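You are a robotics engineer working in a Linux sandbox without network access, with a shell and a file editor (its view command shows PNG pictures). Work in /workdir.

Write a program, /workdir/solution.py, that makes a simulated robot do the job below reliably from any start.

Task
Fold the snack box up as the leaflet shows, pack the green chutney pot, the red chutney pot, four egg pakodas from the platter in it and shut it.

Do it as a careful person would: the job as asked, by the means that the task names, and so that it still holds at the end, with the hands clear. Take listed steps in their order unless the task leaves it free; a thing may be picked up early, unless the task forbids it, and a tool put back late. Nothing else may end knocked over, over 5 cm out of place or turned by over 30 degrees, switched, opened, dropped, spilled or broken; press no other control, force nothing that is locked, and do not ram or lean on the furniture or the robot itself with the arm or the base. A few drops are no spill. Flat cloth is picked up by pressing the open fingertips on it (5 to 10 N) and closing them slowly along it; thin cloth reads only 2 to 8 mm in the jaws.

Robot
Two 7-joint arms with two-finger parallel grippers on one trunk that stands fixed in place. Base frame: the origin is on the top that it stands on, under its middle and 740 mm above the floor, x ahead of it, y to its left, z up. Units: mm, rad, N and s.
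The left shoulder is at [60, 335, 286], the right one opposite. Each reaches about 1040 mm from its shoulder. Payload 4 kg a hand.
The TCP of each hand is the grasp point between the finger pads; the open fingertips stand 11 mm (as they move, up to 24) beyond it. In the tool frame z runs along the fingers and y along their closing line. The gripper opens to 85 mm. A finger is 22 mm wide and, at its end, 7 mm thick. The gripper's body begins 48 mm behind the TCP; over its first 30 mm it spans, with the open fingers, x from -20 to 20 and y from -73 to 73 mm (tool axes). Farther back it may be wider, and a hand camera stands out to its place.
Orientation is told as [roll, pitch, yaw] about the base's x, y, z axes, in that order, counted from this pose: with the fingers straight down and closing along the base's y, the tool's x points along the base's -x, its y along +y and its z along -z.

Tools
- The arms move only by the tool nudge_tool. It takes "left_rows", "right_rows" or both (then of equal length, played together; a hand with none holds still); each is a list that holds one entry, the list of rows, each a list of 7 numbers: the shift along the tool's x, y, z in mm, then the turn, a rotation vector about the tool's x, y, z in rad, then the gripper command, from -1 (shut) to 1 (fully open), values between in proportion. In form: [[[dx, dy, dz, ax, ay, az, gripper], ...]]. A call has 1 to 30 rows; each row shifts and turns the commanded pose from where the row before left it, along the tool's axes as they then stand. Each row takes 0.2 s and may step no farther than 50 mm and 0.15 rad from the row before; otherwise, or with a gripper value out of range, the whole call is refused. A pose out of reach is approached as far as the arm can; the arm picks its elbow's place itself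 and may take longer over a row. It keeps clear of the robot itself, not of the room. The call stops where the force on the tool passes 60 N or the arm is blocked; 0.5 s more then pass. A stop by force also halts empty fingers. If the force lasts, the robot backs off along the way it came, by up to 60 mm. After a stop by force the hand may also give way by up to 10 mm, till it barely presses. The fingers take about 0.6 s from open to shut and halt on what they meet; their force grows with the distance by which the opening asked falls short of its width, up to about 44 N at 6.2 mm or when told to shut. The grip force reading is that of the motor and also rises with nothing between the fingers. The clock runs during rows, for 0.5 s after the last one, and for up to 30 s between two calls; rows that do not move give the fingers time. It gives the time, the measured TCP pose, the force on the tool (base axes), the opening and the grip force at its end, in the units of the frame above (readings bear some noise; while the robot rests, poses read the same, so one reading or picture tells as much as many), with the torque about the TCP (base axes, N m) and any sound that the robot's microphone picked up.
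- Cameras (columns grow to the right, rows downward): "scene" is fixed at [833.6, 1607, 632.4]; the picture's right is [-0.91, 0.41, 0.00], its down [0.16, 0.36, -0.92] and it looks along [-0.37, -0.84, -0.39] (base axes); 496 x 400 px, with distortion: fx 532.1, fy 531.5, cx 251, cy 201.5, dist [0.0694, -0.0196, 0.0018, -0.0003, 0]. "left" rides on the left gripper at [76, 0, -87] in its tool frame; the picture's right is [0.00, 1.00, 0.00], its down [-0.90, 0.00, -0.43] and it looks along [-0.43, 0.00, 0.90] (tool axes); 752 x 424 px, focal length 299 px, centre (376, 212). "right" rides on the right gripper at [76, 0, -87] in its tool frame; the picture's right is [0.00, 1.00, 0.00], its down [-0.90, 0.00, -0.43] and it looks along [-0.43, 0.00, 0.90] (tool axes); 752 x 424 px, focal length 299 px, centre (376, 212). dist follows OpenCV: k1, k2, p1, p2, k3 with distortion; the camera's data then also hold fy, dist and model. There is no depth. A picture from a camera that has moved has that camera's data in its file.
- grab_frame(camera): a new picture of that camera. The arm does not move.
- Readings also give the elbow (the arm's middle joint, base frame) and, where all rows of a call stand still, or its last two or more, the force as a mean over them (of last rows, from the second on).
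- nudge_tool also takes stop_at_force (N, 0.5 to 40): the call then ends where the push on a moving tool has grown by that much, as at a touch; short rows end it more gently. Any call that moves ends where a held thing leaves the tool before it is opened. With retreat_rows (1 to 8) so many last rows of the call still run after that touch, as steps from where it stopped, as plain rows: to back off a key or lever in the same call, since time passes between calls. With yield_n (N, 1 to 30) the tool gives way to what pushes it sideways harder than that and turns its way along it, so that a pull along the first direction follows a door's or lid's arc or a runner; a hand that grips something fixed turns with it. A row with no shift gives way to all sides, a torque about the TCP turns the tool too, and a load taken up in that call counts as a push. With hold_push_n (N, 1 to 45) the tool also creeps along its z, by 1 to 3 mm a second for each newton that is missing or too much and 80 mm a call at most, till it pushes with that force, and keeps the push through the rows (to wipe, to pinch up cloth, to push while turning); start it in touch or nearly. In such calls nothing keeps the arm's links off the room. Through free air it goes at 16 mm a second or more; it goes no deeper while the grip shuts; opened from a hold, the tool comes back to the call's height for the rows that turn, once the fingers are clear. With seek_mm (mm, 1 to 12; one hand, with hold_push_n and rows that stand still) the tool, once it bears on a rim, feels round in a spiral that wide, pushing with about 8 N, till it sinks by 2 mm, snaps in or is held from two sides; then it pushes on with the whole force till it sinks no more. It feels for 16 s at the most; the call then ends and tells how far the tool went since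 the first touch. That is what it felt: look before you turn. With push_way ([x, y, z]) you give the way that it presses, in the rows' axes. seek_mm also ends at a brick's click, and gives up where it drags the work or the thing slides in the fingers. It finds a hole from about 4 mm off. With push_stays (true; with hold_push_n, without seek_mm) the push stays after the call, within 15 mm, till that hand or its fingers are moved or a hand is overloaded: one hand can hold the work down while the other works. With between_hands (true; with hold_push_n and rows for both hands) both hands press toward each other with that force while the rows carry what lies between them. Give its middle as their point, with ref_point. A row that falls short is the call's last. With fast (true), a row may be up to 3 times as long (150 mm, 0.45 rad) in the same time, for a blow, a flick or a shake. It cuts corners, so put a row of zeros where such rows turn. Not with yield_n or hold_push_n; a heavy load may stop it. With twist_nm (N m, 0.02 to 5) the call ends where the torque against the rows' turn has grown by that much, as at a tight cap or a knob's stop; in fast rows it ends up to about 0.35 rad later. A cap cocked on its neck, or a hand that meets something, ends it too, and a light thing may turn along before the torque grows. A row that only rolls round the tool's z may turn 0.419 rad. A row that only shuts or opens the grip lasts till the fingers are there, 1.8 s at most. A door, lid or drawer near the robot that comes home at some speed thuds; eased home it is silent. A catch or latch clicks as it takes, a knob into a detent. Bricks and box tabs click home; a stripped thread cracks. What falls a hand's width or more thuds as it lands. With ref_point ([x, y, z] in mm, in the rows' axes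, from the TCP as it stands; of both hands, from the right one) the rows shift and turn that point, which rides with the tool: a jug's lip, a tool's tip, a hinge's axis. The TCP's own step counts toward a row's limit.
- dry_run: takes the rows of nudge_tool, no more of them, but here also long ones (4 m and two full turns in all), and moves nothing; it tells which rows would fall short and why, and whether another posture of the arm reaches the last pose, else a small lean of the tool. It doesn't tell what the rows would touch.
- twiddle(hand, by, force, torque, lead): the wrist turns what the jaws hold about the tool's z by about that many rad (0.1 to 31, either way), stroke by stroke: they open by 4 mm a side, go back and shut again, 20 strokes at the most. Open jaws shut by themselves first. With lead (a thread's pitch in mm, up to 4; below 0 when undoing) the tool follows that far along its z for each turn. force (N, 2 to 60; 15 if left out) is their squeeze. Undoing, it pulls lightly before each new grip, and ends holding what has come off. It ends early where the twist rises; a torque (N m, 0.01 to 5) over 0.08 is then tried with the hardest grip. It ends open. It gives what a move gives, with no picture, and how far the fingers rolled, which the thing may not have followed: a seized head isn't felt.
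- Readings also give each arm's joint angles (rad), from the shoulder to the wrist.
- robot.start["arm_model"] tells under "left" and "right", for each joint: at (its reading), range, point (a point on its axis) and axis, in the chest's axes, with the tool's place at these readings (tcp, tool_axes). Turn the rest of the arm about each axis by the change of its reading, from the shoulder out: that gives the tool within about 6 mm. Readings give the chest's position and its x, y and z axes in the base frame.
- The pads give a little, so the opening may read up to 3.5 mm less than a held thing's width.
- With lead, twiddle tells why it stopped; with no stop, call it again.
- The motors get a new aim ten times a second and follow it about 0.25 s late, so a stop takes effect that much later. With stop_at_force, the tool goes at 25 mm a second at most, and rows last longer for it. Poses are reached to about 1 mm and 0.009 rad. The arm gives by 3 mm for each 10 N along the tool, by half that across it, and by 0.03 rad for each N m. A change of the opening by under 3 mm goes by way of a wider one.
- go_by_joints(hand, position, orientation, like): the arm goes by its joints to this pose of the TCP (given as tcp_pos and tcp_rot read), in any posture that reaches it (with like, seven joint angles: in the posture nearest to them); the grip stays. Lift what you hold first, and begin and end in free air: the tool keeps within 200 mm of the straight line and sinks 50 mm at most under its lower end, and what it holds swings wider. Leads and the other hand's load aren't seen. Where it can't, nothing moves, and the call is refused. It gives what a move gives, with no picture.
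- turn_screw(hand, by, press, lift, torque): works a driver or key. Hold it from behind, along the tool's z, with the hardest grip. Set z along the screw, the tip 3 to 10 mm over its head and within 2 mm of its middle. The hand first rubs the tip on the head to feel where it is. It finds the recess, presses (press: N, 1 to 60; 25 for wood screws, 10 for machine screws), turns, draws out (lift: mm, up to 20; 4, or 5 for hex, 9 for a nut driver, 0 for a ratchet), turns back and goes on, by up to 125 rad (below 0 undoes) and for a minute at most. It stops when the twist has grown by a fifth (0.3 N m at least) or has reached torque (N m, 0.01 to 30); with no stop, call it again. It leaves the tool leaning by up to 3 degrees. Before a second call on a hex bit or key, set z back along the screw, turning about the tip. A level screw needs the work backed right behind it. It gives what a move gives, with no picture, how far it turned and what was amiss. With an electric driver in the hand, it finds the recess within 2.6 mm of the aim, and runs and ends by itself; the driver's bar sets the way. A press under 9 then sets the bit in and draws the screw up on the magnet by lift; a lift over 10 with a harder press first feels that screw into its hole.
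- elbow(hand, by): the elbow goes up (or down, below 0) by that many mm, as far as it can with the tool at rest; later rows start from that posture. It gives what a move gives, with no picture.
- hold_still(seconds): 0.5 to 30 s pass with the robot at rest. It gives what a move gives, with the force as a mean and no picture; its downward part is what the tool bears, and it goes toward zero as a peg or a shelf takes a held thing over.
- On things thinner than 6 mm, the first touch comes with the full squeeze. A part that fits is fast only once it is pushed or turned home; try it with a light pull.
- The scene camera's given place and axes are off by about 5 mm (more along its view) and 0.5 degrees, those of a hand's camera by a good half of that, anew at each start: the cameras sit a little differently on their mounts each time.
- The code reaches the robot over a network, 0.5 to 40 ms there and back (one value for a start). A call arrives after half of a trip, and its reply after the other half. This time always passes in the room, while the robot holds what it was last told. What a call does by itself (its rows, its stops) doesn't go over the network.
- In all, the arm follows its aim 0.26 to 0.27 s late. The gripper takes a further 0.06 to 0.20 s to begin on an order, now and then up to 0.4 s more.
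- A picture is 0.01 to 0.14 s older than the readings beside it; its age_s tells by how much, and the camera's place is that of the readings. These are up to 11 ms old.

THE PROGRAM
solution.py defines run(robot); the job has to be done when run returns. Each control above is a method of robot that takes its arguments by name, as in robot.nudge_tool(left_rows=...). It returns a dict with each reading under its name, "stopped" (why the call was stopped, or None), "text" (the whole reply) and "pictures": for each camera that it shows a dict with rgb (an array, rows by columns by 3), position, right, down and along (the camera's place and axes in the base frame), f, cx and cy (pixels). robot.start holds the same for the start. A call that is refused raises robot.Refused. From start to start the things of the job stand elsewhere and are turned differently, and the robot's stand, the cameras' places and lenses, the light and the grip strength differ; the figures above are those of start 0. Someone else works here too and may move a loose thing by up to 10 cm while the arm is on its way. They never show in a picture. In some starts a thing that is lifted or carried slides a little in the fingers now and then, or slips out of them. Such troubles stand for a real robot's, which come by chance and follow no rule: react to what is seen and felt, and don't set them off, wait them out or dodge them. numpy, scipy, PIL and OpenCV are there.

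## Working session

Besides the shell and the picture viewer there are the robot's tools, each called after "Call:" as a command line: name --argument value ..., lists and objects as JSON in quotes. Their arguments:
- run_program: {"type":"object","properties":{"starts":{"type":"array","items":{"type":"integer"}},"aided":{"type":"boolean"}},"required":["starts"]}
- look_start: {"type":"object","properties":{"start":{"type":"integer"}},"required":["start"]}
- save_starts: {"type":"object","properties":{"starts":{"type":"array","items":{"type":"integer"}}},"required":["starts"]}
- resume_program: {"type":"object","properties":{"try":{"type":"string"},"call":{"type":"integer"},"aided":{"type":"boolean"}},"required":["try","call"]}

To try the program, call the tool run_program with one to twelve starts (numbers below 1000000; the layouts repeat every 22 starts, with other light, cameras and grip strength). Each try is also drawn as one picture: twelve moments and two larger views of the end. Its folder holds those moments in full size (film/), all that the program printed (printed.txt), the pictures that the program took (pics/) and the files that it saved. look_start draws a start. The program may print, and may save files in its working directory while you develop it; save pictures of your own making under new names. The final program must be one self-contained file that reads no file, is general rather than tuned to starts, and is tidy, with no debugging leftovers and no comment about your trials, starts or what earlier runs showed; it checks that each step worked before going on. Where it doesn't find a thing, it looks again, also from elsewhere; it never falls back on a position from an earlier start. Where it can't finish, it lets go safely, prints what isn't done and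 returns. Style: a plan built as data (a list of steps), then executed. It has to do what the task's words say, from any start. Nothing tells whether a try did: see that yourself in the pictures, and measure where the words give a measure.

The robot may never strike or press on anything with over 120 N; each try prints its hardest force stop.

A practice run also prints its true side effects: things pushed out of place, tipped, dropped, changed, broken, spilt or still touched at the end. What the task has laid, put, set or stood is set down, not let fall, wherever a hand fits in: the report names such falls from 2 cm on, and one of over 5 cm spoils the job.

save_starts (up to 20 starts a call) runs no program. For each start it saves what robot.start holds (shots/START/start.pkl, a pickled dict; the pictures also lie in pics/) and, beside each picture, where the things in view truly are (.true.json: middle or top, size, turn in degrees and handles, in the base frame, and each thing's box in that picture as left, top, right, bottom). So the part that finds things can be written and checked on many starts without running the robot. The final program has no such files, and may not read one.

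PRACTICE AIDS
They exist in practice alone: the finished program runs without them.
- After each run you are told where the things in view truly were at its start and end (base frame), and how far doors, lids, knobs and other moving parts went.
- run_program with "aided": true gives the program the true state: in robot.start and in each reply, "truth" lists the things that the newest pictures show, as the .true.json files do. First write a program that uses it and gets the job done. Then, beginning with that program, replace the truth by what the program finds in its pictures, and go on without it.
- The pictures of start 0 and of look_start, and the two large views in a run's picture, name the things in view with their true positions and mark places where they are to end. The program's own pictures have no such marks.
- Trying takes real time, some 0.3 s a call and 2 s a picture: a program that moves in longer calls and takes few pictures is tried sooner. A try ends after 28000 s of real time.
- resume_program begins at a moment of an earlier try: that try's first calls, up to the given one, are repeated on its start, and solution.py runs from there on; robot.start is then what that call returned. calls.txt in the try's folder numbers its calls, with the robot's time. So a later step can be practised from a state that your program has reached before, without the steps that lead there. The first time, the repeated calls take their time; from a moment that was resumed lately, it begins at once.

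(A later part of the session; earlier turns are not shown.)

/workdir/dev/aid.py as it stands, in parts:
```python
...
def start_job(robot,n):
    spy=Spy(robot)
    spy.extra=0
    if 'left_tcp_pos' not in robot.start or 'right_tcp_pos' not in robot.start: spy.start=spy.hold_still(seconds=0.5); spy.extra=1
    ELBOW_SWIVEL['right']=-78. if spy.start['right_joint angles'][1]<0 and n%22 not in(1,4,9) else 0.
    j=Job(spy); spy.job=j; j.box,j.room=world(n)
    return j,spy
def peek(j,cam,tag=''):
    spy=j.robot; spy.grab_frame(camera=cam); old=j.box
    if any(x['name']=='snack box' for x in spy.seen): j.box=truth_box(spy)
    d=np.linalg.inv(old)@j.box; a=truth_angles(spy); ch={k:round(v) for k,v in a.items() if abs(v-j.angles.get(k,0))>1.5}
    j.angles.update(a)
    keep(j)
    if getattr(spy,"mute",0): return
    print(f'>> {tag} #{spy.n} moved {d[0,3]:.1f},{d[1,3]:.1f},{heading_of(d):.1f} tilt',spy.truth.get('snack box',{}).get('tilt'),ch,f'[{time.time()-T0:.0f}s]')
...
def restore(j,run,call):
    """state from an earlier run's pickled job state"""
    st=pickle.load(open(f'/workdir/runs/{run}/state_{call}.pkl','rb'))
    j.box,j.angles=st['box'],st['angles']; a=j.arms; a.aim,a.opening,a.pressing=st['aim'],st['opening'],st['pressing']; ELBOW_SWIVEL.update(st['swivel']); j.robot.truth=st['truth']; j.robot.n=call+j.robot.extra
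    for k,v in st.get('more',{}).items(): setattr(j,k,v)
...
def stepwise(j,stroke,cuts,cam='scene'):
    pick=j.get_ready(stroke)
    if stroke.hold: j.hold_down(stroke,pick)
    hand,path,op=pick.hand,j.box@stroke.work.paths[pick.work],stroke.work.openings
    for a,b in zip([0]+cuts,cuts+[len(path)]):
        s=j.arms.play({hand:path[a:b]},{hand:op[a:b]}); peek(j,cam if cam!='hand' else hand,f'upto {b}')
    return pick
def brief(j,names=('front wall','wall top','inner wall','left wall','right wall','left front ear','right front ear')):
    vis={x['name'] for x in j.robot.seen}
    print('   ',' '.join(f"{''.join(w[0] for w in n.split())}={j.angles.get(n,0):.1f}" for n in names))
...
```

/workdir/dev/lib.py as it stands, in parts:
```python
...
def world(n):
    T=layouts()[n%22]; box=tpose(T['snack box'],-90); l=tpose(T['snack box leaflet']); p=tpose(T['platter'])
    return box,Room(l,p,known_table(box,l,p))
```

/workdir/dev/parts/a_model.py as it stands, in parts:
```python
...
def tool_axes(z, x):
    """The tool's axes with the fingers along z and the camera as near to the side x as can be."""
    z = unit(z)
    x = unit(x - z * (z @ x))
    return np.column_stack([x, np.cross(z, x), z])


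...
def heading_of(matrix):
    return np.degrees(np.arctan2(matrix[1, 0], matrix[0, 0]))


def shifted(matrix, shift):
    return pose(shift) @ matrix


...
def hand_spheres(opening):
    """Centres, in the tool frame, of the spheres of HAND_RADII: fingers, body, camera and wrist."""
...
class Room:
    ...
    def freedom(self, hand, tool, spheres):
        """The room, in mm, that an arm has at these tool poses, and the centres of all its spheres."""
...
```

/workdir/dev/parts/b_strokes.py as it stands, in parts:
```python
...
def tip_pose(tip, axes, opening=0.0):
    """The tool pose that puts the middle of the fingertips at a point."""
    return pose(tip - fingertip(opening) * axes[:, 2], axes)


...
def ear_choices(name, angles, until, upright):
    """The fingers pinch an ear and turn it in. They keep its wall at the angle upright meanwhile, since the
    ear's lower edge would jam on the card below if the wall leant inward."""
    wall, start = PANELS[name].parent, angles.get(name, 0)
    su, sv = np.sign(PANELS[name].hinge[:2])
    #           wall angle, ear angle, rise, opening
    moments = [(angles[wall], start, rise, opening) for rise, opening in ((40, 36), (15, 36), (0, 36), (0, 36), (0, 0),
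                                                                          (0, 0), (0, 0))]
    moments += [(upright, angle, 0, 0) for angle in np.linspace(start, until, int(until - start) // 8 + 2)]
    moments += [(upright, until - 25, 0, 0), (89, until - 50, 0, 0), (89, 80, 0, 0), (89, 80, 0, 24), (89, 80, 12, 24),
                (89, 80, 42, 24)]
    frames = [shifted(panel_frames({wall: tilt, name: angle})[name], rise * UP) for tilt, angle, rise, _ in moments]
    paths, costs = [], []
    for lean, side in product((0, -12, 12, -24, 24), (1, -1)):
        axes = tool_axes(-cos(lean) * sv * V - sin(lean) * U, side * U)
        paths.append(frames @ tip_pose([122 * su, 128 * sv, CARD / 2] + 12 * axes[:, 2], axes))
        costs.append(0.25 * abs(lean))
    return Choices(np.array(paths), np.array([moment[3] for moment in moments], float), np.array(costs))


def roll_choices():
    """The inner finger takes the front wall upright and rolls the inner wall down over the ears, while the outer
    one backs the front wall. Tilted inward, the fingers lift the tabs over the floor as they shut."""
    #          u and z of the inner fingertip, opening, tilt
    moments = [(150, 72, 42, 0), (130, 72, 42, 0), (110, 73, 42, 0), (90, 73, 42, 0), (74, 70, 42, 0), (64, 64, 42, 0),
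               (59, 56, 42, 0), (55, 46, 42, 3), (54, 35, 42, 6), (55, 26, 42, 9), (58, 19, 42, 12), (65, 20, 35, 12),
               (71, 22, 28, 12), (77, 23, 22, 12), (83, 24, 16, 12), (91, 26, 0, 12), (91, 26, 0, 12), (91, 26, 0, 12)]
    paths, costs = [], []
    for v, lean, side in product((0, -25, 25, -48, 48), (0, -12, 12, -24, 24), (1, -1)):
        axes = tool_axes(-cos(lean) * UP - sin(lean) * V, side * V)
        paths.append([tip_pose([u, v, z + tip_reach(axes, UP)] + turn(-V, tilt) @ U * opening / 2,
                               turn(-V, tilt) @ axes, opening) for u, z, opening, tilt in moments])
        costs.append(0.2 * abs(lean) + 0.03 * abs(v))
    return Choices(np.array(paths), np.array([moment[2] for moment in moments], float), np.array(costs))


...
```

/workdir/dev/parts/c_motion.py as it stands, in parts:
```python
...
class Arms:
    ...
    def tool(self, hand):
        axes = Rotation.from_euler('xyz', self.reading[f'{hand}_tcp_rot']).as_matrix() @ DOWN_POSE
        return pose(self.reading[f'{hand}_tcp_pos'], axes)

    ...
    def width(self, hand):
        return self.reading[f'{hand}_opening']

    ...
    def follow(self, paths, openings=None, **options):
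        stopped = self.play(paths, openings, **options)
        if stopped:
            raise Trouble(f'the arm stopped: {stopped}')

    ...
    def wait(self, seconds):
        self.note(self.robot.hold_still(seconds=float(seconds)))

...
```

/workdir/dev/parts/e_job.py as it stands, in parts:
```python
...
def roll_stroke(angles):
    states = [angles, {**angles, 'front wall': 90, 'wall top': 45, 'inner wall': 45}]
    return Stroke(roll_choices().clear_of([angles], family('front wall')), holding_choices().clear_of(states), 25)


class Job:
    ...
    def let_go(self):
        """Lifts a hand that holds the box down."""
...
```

View /workdir/dev/v.png

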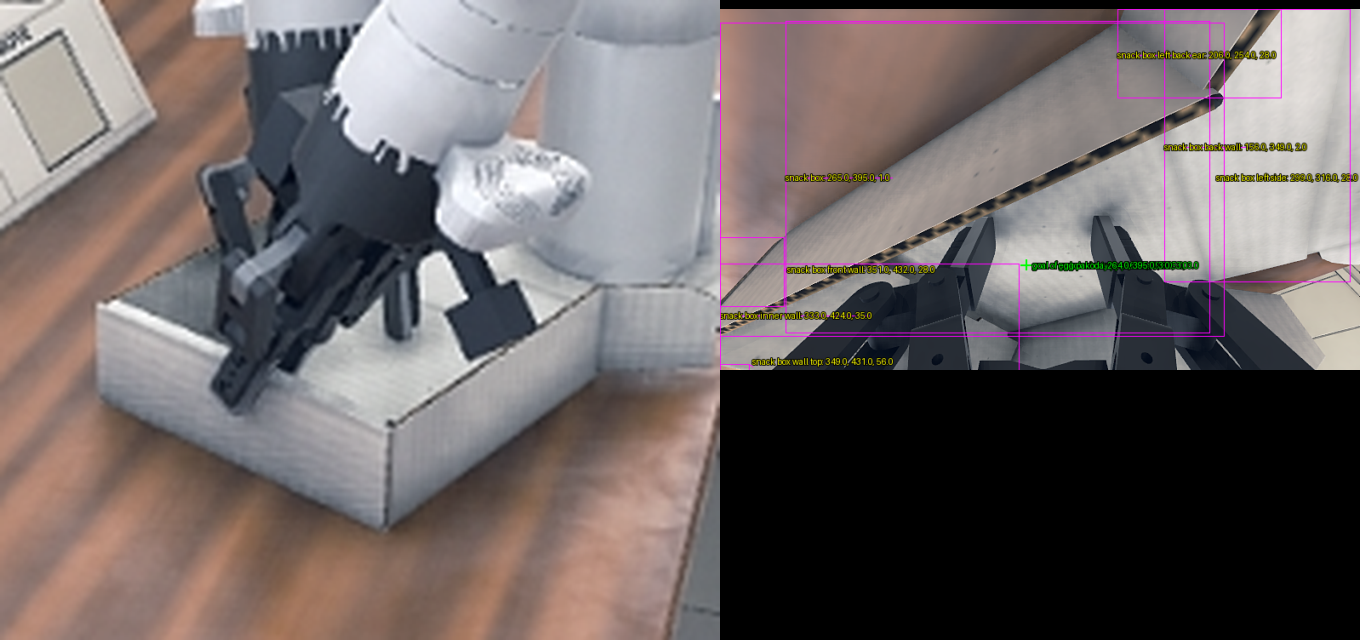

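```bash
cd /workdir; cat > /tmp/t4.py <<'EOF'
exec(open('/workdir/dev/lib.py').read())
for n in range(22):
    box,room=world(n); ELBOW_SWIVEL['right']=-78. if n not in (1,4,9) else 0
    o=f"{n:2d} box {box[0,3]:.0f},{box[1,3]:.0f},{heading_of(box):.0f} "
    for h in HANDS:
        for sgn in (1,-1):
            best=-999
            for v in (0,20,40,55):
                for lean in (38,45):
                    ax=tool_axes(-cos(lean)*UP-sin(lean)*sgn*V,UP)
                    T=box@tip_pose(np.array([88,-sgn*v,12.]),ax,12)
                    best=max(best,room.freedom(h,T,hand_spheres(12))[0])
            o+=f" {h[0]}{sgn:+d}:{best:5.0f}"
    print(o)
EOF
python /tmp/t4.py
```

```text
 0 box 215,420,40  l+1:  -22 l-1:   -8 r+1: -204 r-1:  -25
 1 box 163,113,-96  l+1:   12 l-1:  -35 r+1:   27 r-1:  -27
 2 box 239,388,58  l+1:    7 l-1:   -3 r+1: -152 r-1:  -66
 3 box 247,432,71  l+1:    9 l-1:    2 r+1: -171 r-1: -147
 4 box 162,-58,80  l+1:  -24 l-1:   10 r+1:   -1 r-1:   29
 5 box 207,420,31  l+1:  -15 l-1:  -16 r+1: -209 r-1:   39
 6 box 225,421,32  l+1:  -12 l-1:   -7 r+1: -213 r-1:   25
 7 box 262,332,38  l+1:    8 l-1:    1 r+1: -128 r-1:   38
 8 box 266,394,22  l+1:   -2 l-1:    3 r+1: -200 r-1:   52
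 9 box 77,-162,95  l+1:  -14 l-1:   15 r+1:  -27 r-1:  -11
10 box 219,415,57  l+1:    4 l-1:   -4 r+1: -178 r-1:  -75
11 box 233,423,55  l+1:   -9 l-1:    1 r+1: -191 r-1:  -81
12 box 277,338,49  l+1:    2 l-1:    1 r+1: -122 r-1:  -14
13 box 234,454,19  l+1:    6 l-1:  -15 r+1: -251 r-1:   45
14 box 255,401,50  l+1:   -8 l-1:    3 r+1: -179 r-1:  -53
15 box 278,340,63  l+1:  -45 l-1:   -5 r+1: -100 r-1:  -59
16 box 262,417,55  l+1:  -11 l-1:    6 r+1: -188 r-1:  -91
17 box 265,382,51  l+1:    4 l-1:    3 r+1: -161 r-1:  -47
18 box 221,456,53  l+1:  -17 l-1:    2 r+1: -225 r-1:  -95
19 box 233,408,42  l+1:  -22 l-1:   -2 r+1: -193 r-1:  -12
20 box 219,440,42  l+1:  -13 l-1:   -4 r+1: -223 r-1:  -39
21 box 274,423,14  l+1:   11 l-1:    1 r+1: -231 r-1:   53
```

```bash
cd /workdir; cat > solution.py <<'EOF'
exec(open('/workdir/dev/aid.py').read())
def run(robot):
    j,spy=start_job(robot,8); restore(j,'033_start8',130); a=j.arms; spy.mute=1; spy.quiet=0
    f,p='left','right'
    def look(): peek(j,'scene'); print(spy.n,'grip',a.reading['left_finger_force'],a.width(f),end=''); brief(j)
    a.follow({f:[a.aim[f]]*4},{f:8.8}); look()
    a.aim[p]=shifted(a.tool(p),-8*UP)
    a.aim[p]=a.tool(p); a.follow({p:[shifted(a.tool(p),-3*UP)]}); look()
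    a.follow({p:[shifted(a.aim[p],-2.5*UP)]}); look()
    a.follow({f:[a.aim[f]]*4},{f:12}); look()
    a.follow({f:[a.aim[f]]*4},{f:7.5}); look()
    a.follow({f:[a.aim[f]]*4},{f:30}); look()
    j.let_go(); look()
EOF
```

```text
(no output)
```

Call:
resume_program --try "033_start8" --call 130 --aided true

```text
start 8: the program ran to its end; ended at 282 s after 15 calls; force stops 0; side effects: none; picture: runs/039_start8/film.png
truly, at the start (base frame, mm): snack box middle [266.0, 394.0, 2.0], turned 112.0 degrees; green chutney pot middle [663.0, 569.0, 26.0], turned -129.0 degrees; snack box inside top [264.0, 394.0, 3.0], turned 112.0 degrees; red chutney pot middle [614.0, 508.0, 26.0], turned -129.0 degrees; egg pakoda middle [490.0, 610.0, 25.0], turned 121.0 degrees; egg pakoda middle [598.0, 622.0, 25.0], turned -169.0 degrees; egg pakoda middle [540.0, 670.0, 25.0], turned 51.0 degrees; egg pakoda middle [549.0, 562.0, 25.0], turned -99.0 degrees; snack box right front ear middle [334.0, 542.0, 2.0], turned to -0.0 degrees (shut 90.0, open 0.0); platter middle [578.0, 588.0, 6.0], turned -129.0 degrees; snack box inner wall middle [431.0, 459.0, 2.0], turned to -0.0 degrees (shut 90.0, open 0.0); snack box wall top middle [403.0, 449.0, 2.0], turned to -0.0 degrees (shut 90.0, open 0.0); snack box front wall middle [376.0, 438.0, 2.0], turned to -0.0 degrees (shut 90.0, open 0.0); snack box right side middle [224.0, 499.0, 2.0], turned to 0.0 degrees (shut 90.0, open 0.0); snack box left front ear middle [416.0, 332.0, 2.0], turned to -0.0 degrees (shut 90.0, open 0.0); snack box leaflet middle [442.0, 99.0, 133.0], turned -145.0 degrees
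truly, at the end (base frame, mm): snack box middle [270.0, 376.0, 2.0], turned 113.0 degrees; green chutney pot middle [663.0, 569.0, 26.0], turned -129.0 degrees; snack box inside top [269.0, 376.0, 3.0], turned 113.0 degrees; red chutney pot middle [614.0, 508.0, 26.0], turned -129.0 degrees; egg pakoda middle [490.0, 610.0, 25.0], turned 121.0 degrees; egg pakoda middle [598.0, 622.0, 25.0], turned -169.0 degrees; egg pakoda middle [540.0, 670.0, 25.0], turned 51.0 degrees; egg pakoda middle [549.0, 562.0, 25.0], turned -99.0 degrees; snack box wall top middle [352.0, 411.0, 55.0], turned to 83.1 degrees (shut 90.0, open 0.0); snack box inner wall middle [349.0, 409.0, 29.0], turned to 96.1 degrees (shut 90.0, open 0.0); snack box front wall middle [355.0, 412.0, 28.0], turned to 89.5 degrees (shut 90.0, open 0.0); snack box left front ear middle [374.0, 358.0, 27.0], turned to 89.6 degrees (shut 90.0, open 0.0); snack box left side middle [303.0, 297.0, 28.0], turned to 91.4 degrees (shut 90.0, open 0.0); snack box right side middle [237.0, 456.0, 28.0], turned to 91.4 degrees (shut 90.0, open 0.0); snack box left back ear middle [210.0, 237.0, 29.0], turned to -43.2 degrees (shut 90.0, open 0.0); snack box back wall middle [161.0, 331.0, 2.0], turned to -0.4 degrees (shut 90.0, open 0.0)
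truly, parts that move: snack box right front ear turns from 90 (shut) to 0 (open) degrees: -0 at the start, -0 to 90 on the way, 89.6 at the end; snack box inner wall turns from 90 (shut) to 0 (open) degrees: -0 at the start, -0 to 124.2 on the way, 96.1 at the end; snack box wall top turns from 90 (shut) to 0 (open) degrees: -0 at the start, -0 to 84.5 on the way, 83.1 at the end; snack box front wall turns from 90 (shut) to 0 (open) degrees: -0 at the start, -0 to 90.5 on the way, 89.5 at the end; snack box right side turns from 90 (shut) to 0 (open) degrees: 0 at the start, 0 to 91.9 on the way, 91.4 at the end; snack box left front ear turns from 90 (shut) to 0 (open) degrees: -0 at the start, -0 to 90 on the way, 89.6 at the end; snack box left side turns from 90 (shut) to 0 (open) degrees: 91.9 at the start, 91.4 to 91.9 on the way, 91.4 at the end; snack box left back ear turns from 90 (shut) to 0 (open) degrees: -43.2 at the start, -43.2 to -43.2 on the way, -43.2 at the end
#131 t274 | L 87,0,25 F2,-2,0 w10 de81 | R 87,-65,64 F-4,6,30 w0 de38 
132 grip 3.1 9.9    fw=89.9 wt=69.9 iw=109.2 lw=91.6 rw=91.6 lfe=89.6 rfe=89.6
#133 t275 | R 87,-65,64 F-5,5,34 w0 de39 
134 grip 3.0 10.5    fw=89.9 wt=70.2 iw=108.9 lw=91.6 rw=91.6 lfe=89.6 rfe=89.6
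#135 t275 | R 88,-66,64 F-5,4,36 w0 de38 
136 grip 4.0 10.5    fw=89.8 wt=70.6 iw=108.5 lw=91.6 rw=91.6 lfe=89.6 rfe=89.6
#137 t277 | L 88,1,25 F1,1,0 w12 de79 | R 89,-66,64 F-3,4,36 w0 de37 
138 grip 1.3 12.0    fw=89.7 wt=71.5 iw=107.3 lw=91.6 rw=91.6 lfe=89.6 rfe=89.6
#139 t278 | L 89,0,25 F2,-0,-0 w10 de79 | R 87,-66,63 F-7,4,35 w0 de37  heard: click, click
140 grip 10.5 10.0    fw=89.7 wt=80.9 iw=99.5 lw=91.4 rw=91.4 lfe=89.6 rfe=89.6
#141 t280 | L 88,0,26 F-0,-0,0 w30 de79 | R 89,-66,62 F-2,5,35 w0 de39 
142 grip 0.0 30.0    fw=89.6 wt=84.5 iw=96.0 lw=91.4 rw=91.4 lfe=89.6 rfe=89.6
#143 t281 | R 86,-72,63 F1,2,9 w0 de33 
#144 t282 | R 85,-69,77 F-1,-1,0 w0 de32 
145 grip 0.0 30.0    fw=89.5 wt=83.1 iw=96.1 lw=91.4 rw=91.4 lfe=89.6 rfe=89.6
```

```bash
cd /workdir; python - <<'EOF'
p='dev/parts/b_strokes.py'; s=open(p).read()
a=s.index("    moments = [(150, 72, 42, 0)"); b=s.index("    paths, costs = [], []\n    for v, lean, side in product((0, -25, 25, -48, 48)")
s=s[:a]+'''    moments = [(150, 72, 42, 0), (130, 72, 42, 0), (110, 73, 42, 0), (90, 73, 42, 0), (74, 70, 42, 0), (64, 64, 42, 0),
               (59, 56, 42, 0), (55, 46, 42, 3), (54, 35, 44, 6), (55, 26, 44, 9), (58, 18, 44, 12), (62, 14, 44, 15),
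               (62, 14, 44, 15), (62, 14, 44, 15), (68, 16, 35, 15), (75, 19, 27, 15), (83, 21, 19, 15), (92, 24, 0, 15),
               (92, 24, 0, 15), (92, 24, 0, 15)]
'''+s[b:]
open(p,'w').write(s)
EOF
cat > solution.py <<'EOF'
exec(open('/workdir/dev/aid.py').read())
def run(robot):
    j,spy=start_job(robot,8); restore(j,'036_start8',79); a=j.arms; spy.mute=1; spy.quiet=0
    pk=peek
    def peek2(j,cam,tag=''):
        pk(j,cam); print(spy.n,tag,'g',a.reading['right_finger_force'],end=''); brief(j)
    globals()['peek']=peek2
    j.let_go()
    s=roll_stroke(j.angles); s.hands=['right']; print(s.best(j.room,j.box))
    stepwise(j,s,[14,16])
    h='right'; a.follow({h:[a.aim[h]]*3},{h:30}); a.wait(1); peek2(j,'scene','opened')
EOF
python - <<'EOF'
exec(open('/workdir/dev/lib.py').read())
box,room=world(8); ELBOW_SWIVEL['right']=-78
ang={'left wall':89,'right wall':89,'left front ear':80,'right front ear':80,'front wall':39,'wall top':35,'inner wall':14}
s=roll_stroke(ang)
for h in HANDS:
    s.hands=[h]; p=s.best(room,box); print(p, s.work.paths[p.work,0].round(2) if p else 0)
    f=room.freedom(h,box@s.work.keys,s.work.spheres)[0].min(-1); print(f.round())
EOF
```

```text
Pick(score=np.float64(-6.165091914677749), room=np.float64(0.8849080853222517), hand='left', work=np.int64(8), hold=np.int64(51)) [[  0.    1.    0.  171. ]
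 [  0.9   0.   -0.4   8.9]
 [ -0.4   0.   -0.9  96.4]
 [  0.    0.    0.    1. ]]
[-82. -82. -14. -14. -24. -24.  -1.  19.   1.  -5.]
Pick(score=np.float64(-252.03144675713912), room=np.float64(-61.80786168928478), hand='right', work=np.int64(6), hold=np.int64(108)) [[  0.    1.    0.  171. ]
 [  0.9   0.    0.4  -8.9]
 [  0.4   0.   -0.9  96.4]
 [  0.    0.    0.    1. ]]
[-150. -150. -104. -104. -198. -198.  -62.  -62. -244. -244.]
```

View /workdir/dev/top0.png

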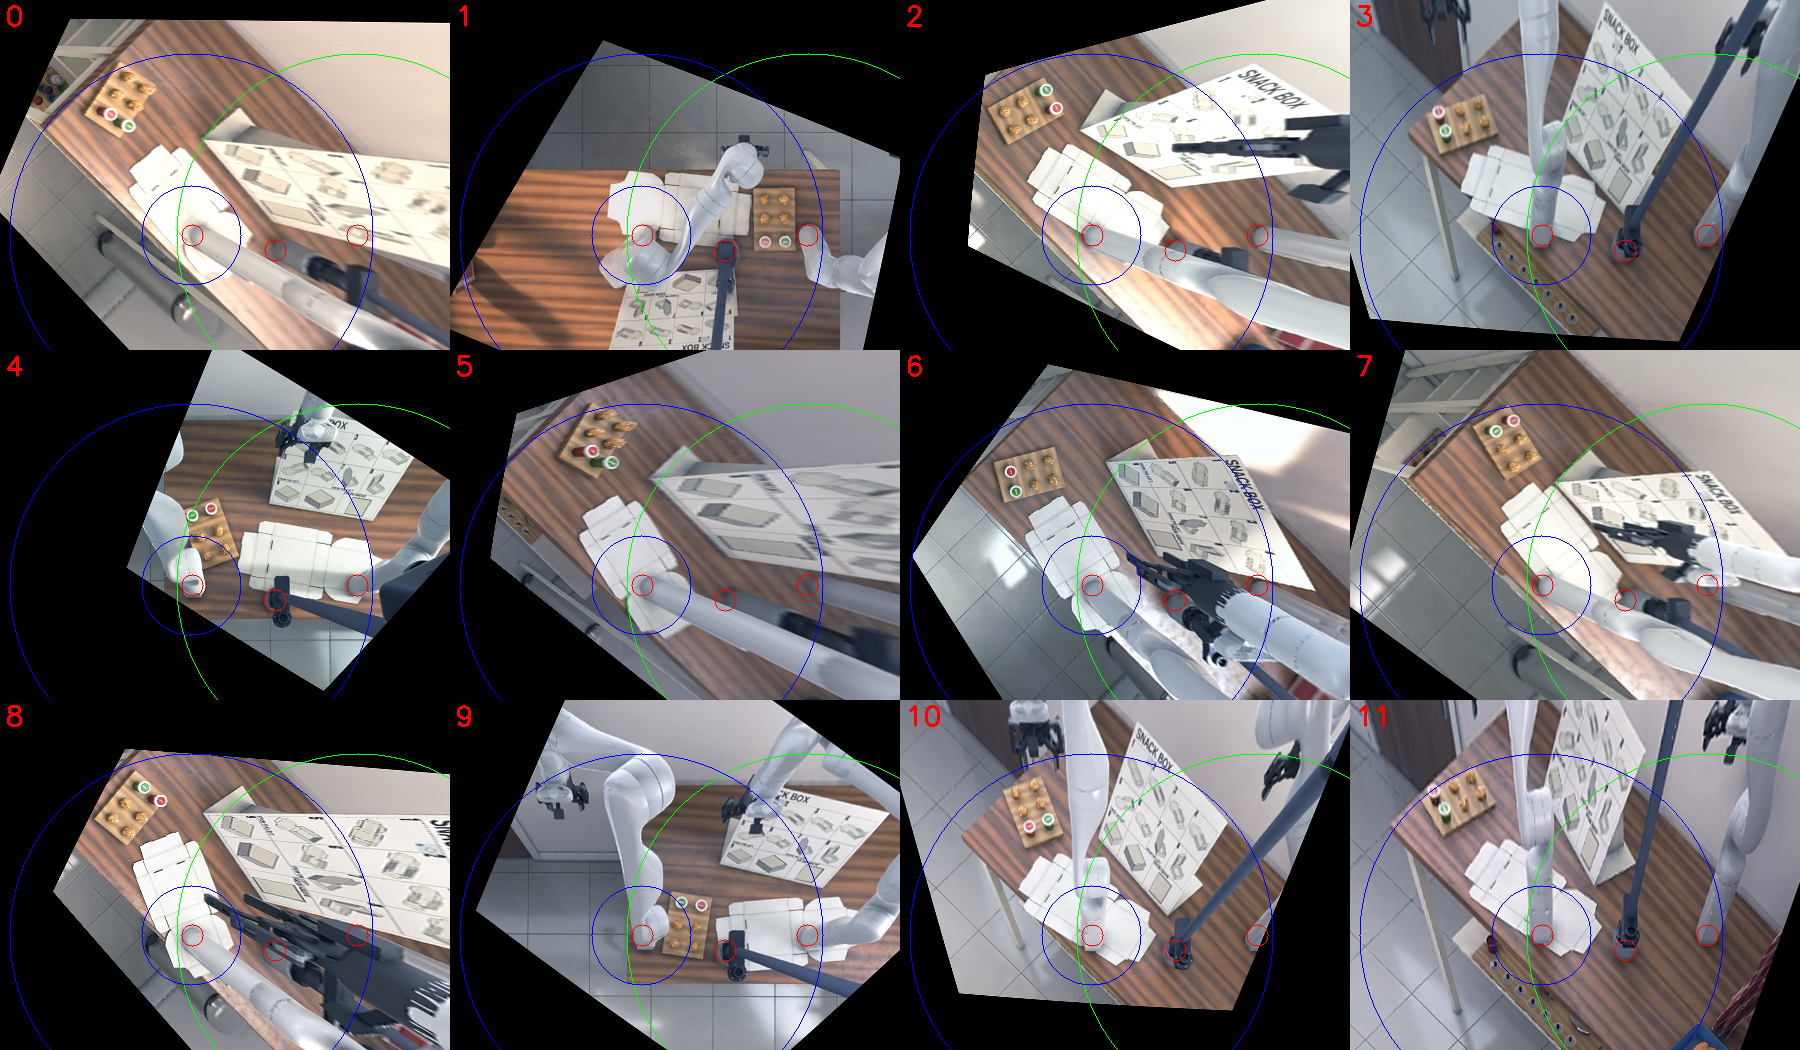

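```bash
cd /workdir; cat dev/base.py | head -60; cat dev/s3.py | head -30
```

```text
import numpy as np, cv2, time, pickle, os
from scipy.spatial.transform import Rotation as Rot
R0=np.diag([-1.,1,-1])
def rpy2R(r): return Rot.from_euler('xyz',r).as_matrix()@R0
def R2rpy(R): return Rot.from_matrix(R@R0.T).as_euler('xyz')
def unit(v):
    v=np.asarray(v,float); return v/np.linalg.norm(v)
CAMP=np.array([76.,0,-87]); CAMR=np.array([[0,1,0],[-0.903,0,-0.4294],[-0.4294,0,0.903]]).T
def look_pose(eye,target,down):
    a=unit(np.array(target,float)-eye); d=np.array(down,float); d=unit(d-a*(a@d)); r=np.cross(d,a)
    R=np.column_stack([r,d,a])@CAMR.T
    R=Rot.from_matrix(R).as_matrix()
    return np.array(eye,float)-R@CAMP,R
def save(name,pic):
    cv2.imwrite(name+'.png',pic['rgb'][:,:,::-1])
    pickle.dump(pic,open(name+'.pkl','wb'))
def project(pic,P):
    P=np.asarray(P,float); d=P-np.asarray(pic['position'])
    z=d@np.asarray(pic['along']); zz=np.where(z>1e-3,z,np.nan)
    x=d@np.asarray(pic['right'])/zz; y=d@np.asarray(pic['down'])/zz
    if 'dist' in pic:
        k1,k2,p1,p2,k3=pic['dist']; r2=x*x+y*y; g=1+k1*r2+k2*r2**2+k3*r2**3
        bad=r2>1.2
        x,y=x*g+2*p1*x*y+p2*(r2+2*x*x), y*g+p1*(r2+2*y*y)+2*p2*x*y
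        x=np.where(bad,np.nan,x)
    return np.stack([pic['cx']+pic['f']*x,pic['cy']+pic.get('fy',pic['f'])*y],-1)
def rectify(pic,origin,ex,ey,w,h):
    i,j=np.meshgrid(np.arange(w),np.arange(h))
    P=np.asarray(origin,float)+i[...,None]*np.asarray(ex,float)+j[...,None]*np.asarray(ey,float)
    uv=np.nan_to_num(project(pic,P),nan=-99).astype(np.float32)
    return cv2.remap(pic['rgb'],uv[...,0]-0.5,uv[...,1]-0.5,cv2.INTER_CUBIC)
np.set_printoptions(precision=1,suppress=True,linewidth=200)
def rot(axis,deg): return Rot.from_rotvec(unit(axis)*np.radians(deg)).as_matrix()
def frame(z,y):
    z=unit(z); y=np.asarray(y,float); y=unit(y-z*(z@y)); return np.column_stack([np.cross(y,z),y,z])
def gcmd(w): return float(np.clip(w/85*2-1,-1,1))
class Rig:
    def __init__(s,robot):
        s.robot=robot; s.r=dict(robot.start); s.w={}; s.cmd={}; s.truth={}; s.n=0; s.verbose=True
        if 'left_tcp_pos' not in s.r: s.r.update(robot.hold_still(seconds=0.5))
        for h in('left','right'):
            s.w[h]=85 if s.r[h+'_opening']>83 else (0 if s.r[h+'_opening']<6 else s.r[h+'_opening']); s.cmd[h]=s.pose(h)
        s.note(robot.start)
        from kin import Chain
        st=robot.start if 'arm_model' in robot.start else pickle.load(open('/workdir/shots/0/start.pkl','rb'))
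        s.ch={h:Chain(st,h) for h in('left','right')}
    def note(s,r):
        t=r.get('truth')
        if t:
            if isinstance(t,dict): t=t.get('things',t)
            for x in t: s.truth[x['name']]=x
    def pose(s,h): return np.array(s.r[h+'_tcp_pos'],float),rpy2R(s.r[h+'_tcp_rot'])
    def force(s,h): return np.array(s.r[h+'_ft_force'],float)
    def take(s,r,hs,tag=''):
        s.r.update({k:v for k,v in r.items() if k!='pictures'}); s.note(r)
        if s.verbose:
            for h in hs:
                p,R=s.pose(h); e=p-s.cmd[h][0]; a=np.degrees(Rot.from_matrix(R@s.cmd[h][1].T).magnitude())
                F=s.force(h)
                if hasattr(s,'B'): p=s.B.T@(p-s.c); e=s.B.T@e; F=s.B.T@F
from base import *
ims=[]
for s in range(22):
    d=pickle.load(open(f'../shots/{s}/start.pkl','rb'))
    k=4
    a=rectify(d['pictures']['scene'],(1000,1100,0),(0,-k,0),(-k,0,0),450,350)[:,:,::-1].copy()
    f=lambda x,y:(int((1100-y)/k),int((1000-x)/k))
    for p in [(60,330),(60,-330),(0,0)]: cv2.circle(a,f(*p),int(46/k),(0,0,255),1)
    cv2.circle(a,f(60,-335),int(730/k),(0,255,0),1)
    cv2.circle(a,f(60,335),int(730/k),(255,0,0),1)
    cv2.circle(a,f(60,335),int(200/k),(255,0,0),1)
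    cv2.putText(a,str(s),(5,25),0,0.9,(0,0,255),2)
    ims.append(a)
ims+=[ims[0]*0]*2
for k in range(2):
    a=ims[k*12:k*12+12]
    cv2.imwrite(f'top{k}.png',np.vstack([np.hstack(a[i*4:i*4+4]) for i in range(3)]))
y=np.radians(40); u=np.array([np.cos(y),np.sin(y),0]); v=np.array([-np.sin(y),np.cos(y),0]); c=np.array([215,420,3.])
o=[]
for k in (1,2):
    p=pickle.load(open(f'../runs/004_start0/box{k}.pkl','rb'))
    a=rectify(p,c-400*u+160*v,u/2.5,-v/2.5,1600,800)[:,:,::-1].copy()
    a=(255*(a/255.)**2.5).astype(np.uint8)
    for x in range(-400,240,20): cv2.line(a,(int((x+400)*2.5),0),(int((x+400)*2.5),15),(0,255,255)); cv2.putText(a,str(x),(int((x+400)*2.5)-15,28),0,0.35,(0,255,255))
    for x in range(-140,160,20): cv2.line(a,(0,int((160-x)*2.5)),(15,int((160-x)*2.5)),(0,255,255)); cv2.putText(a,str(x),(18,int((160-x)*2.5)+3),0,0.35,(0,255,255))
    o.append(a)
cv2.imwrite('blank.png',np.vstack(o))
```

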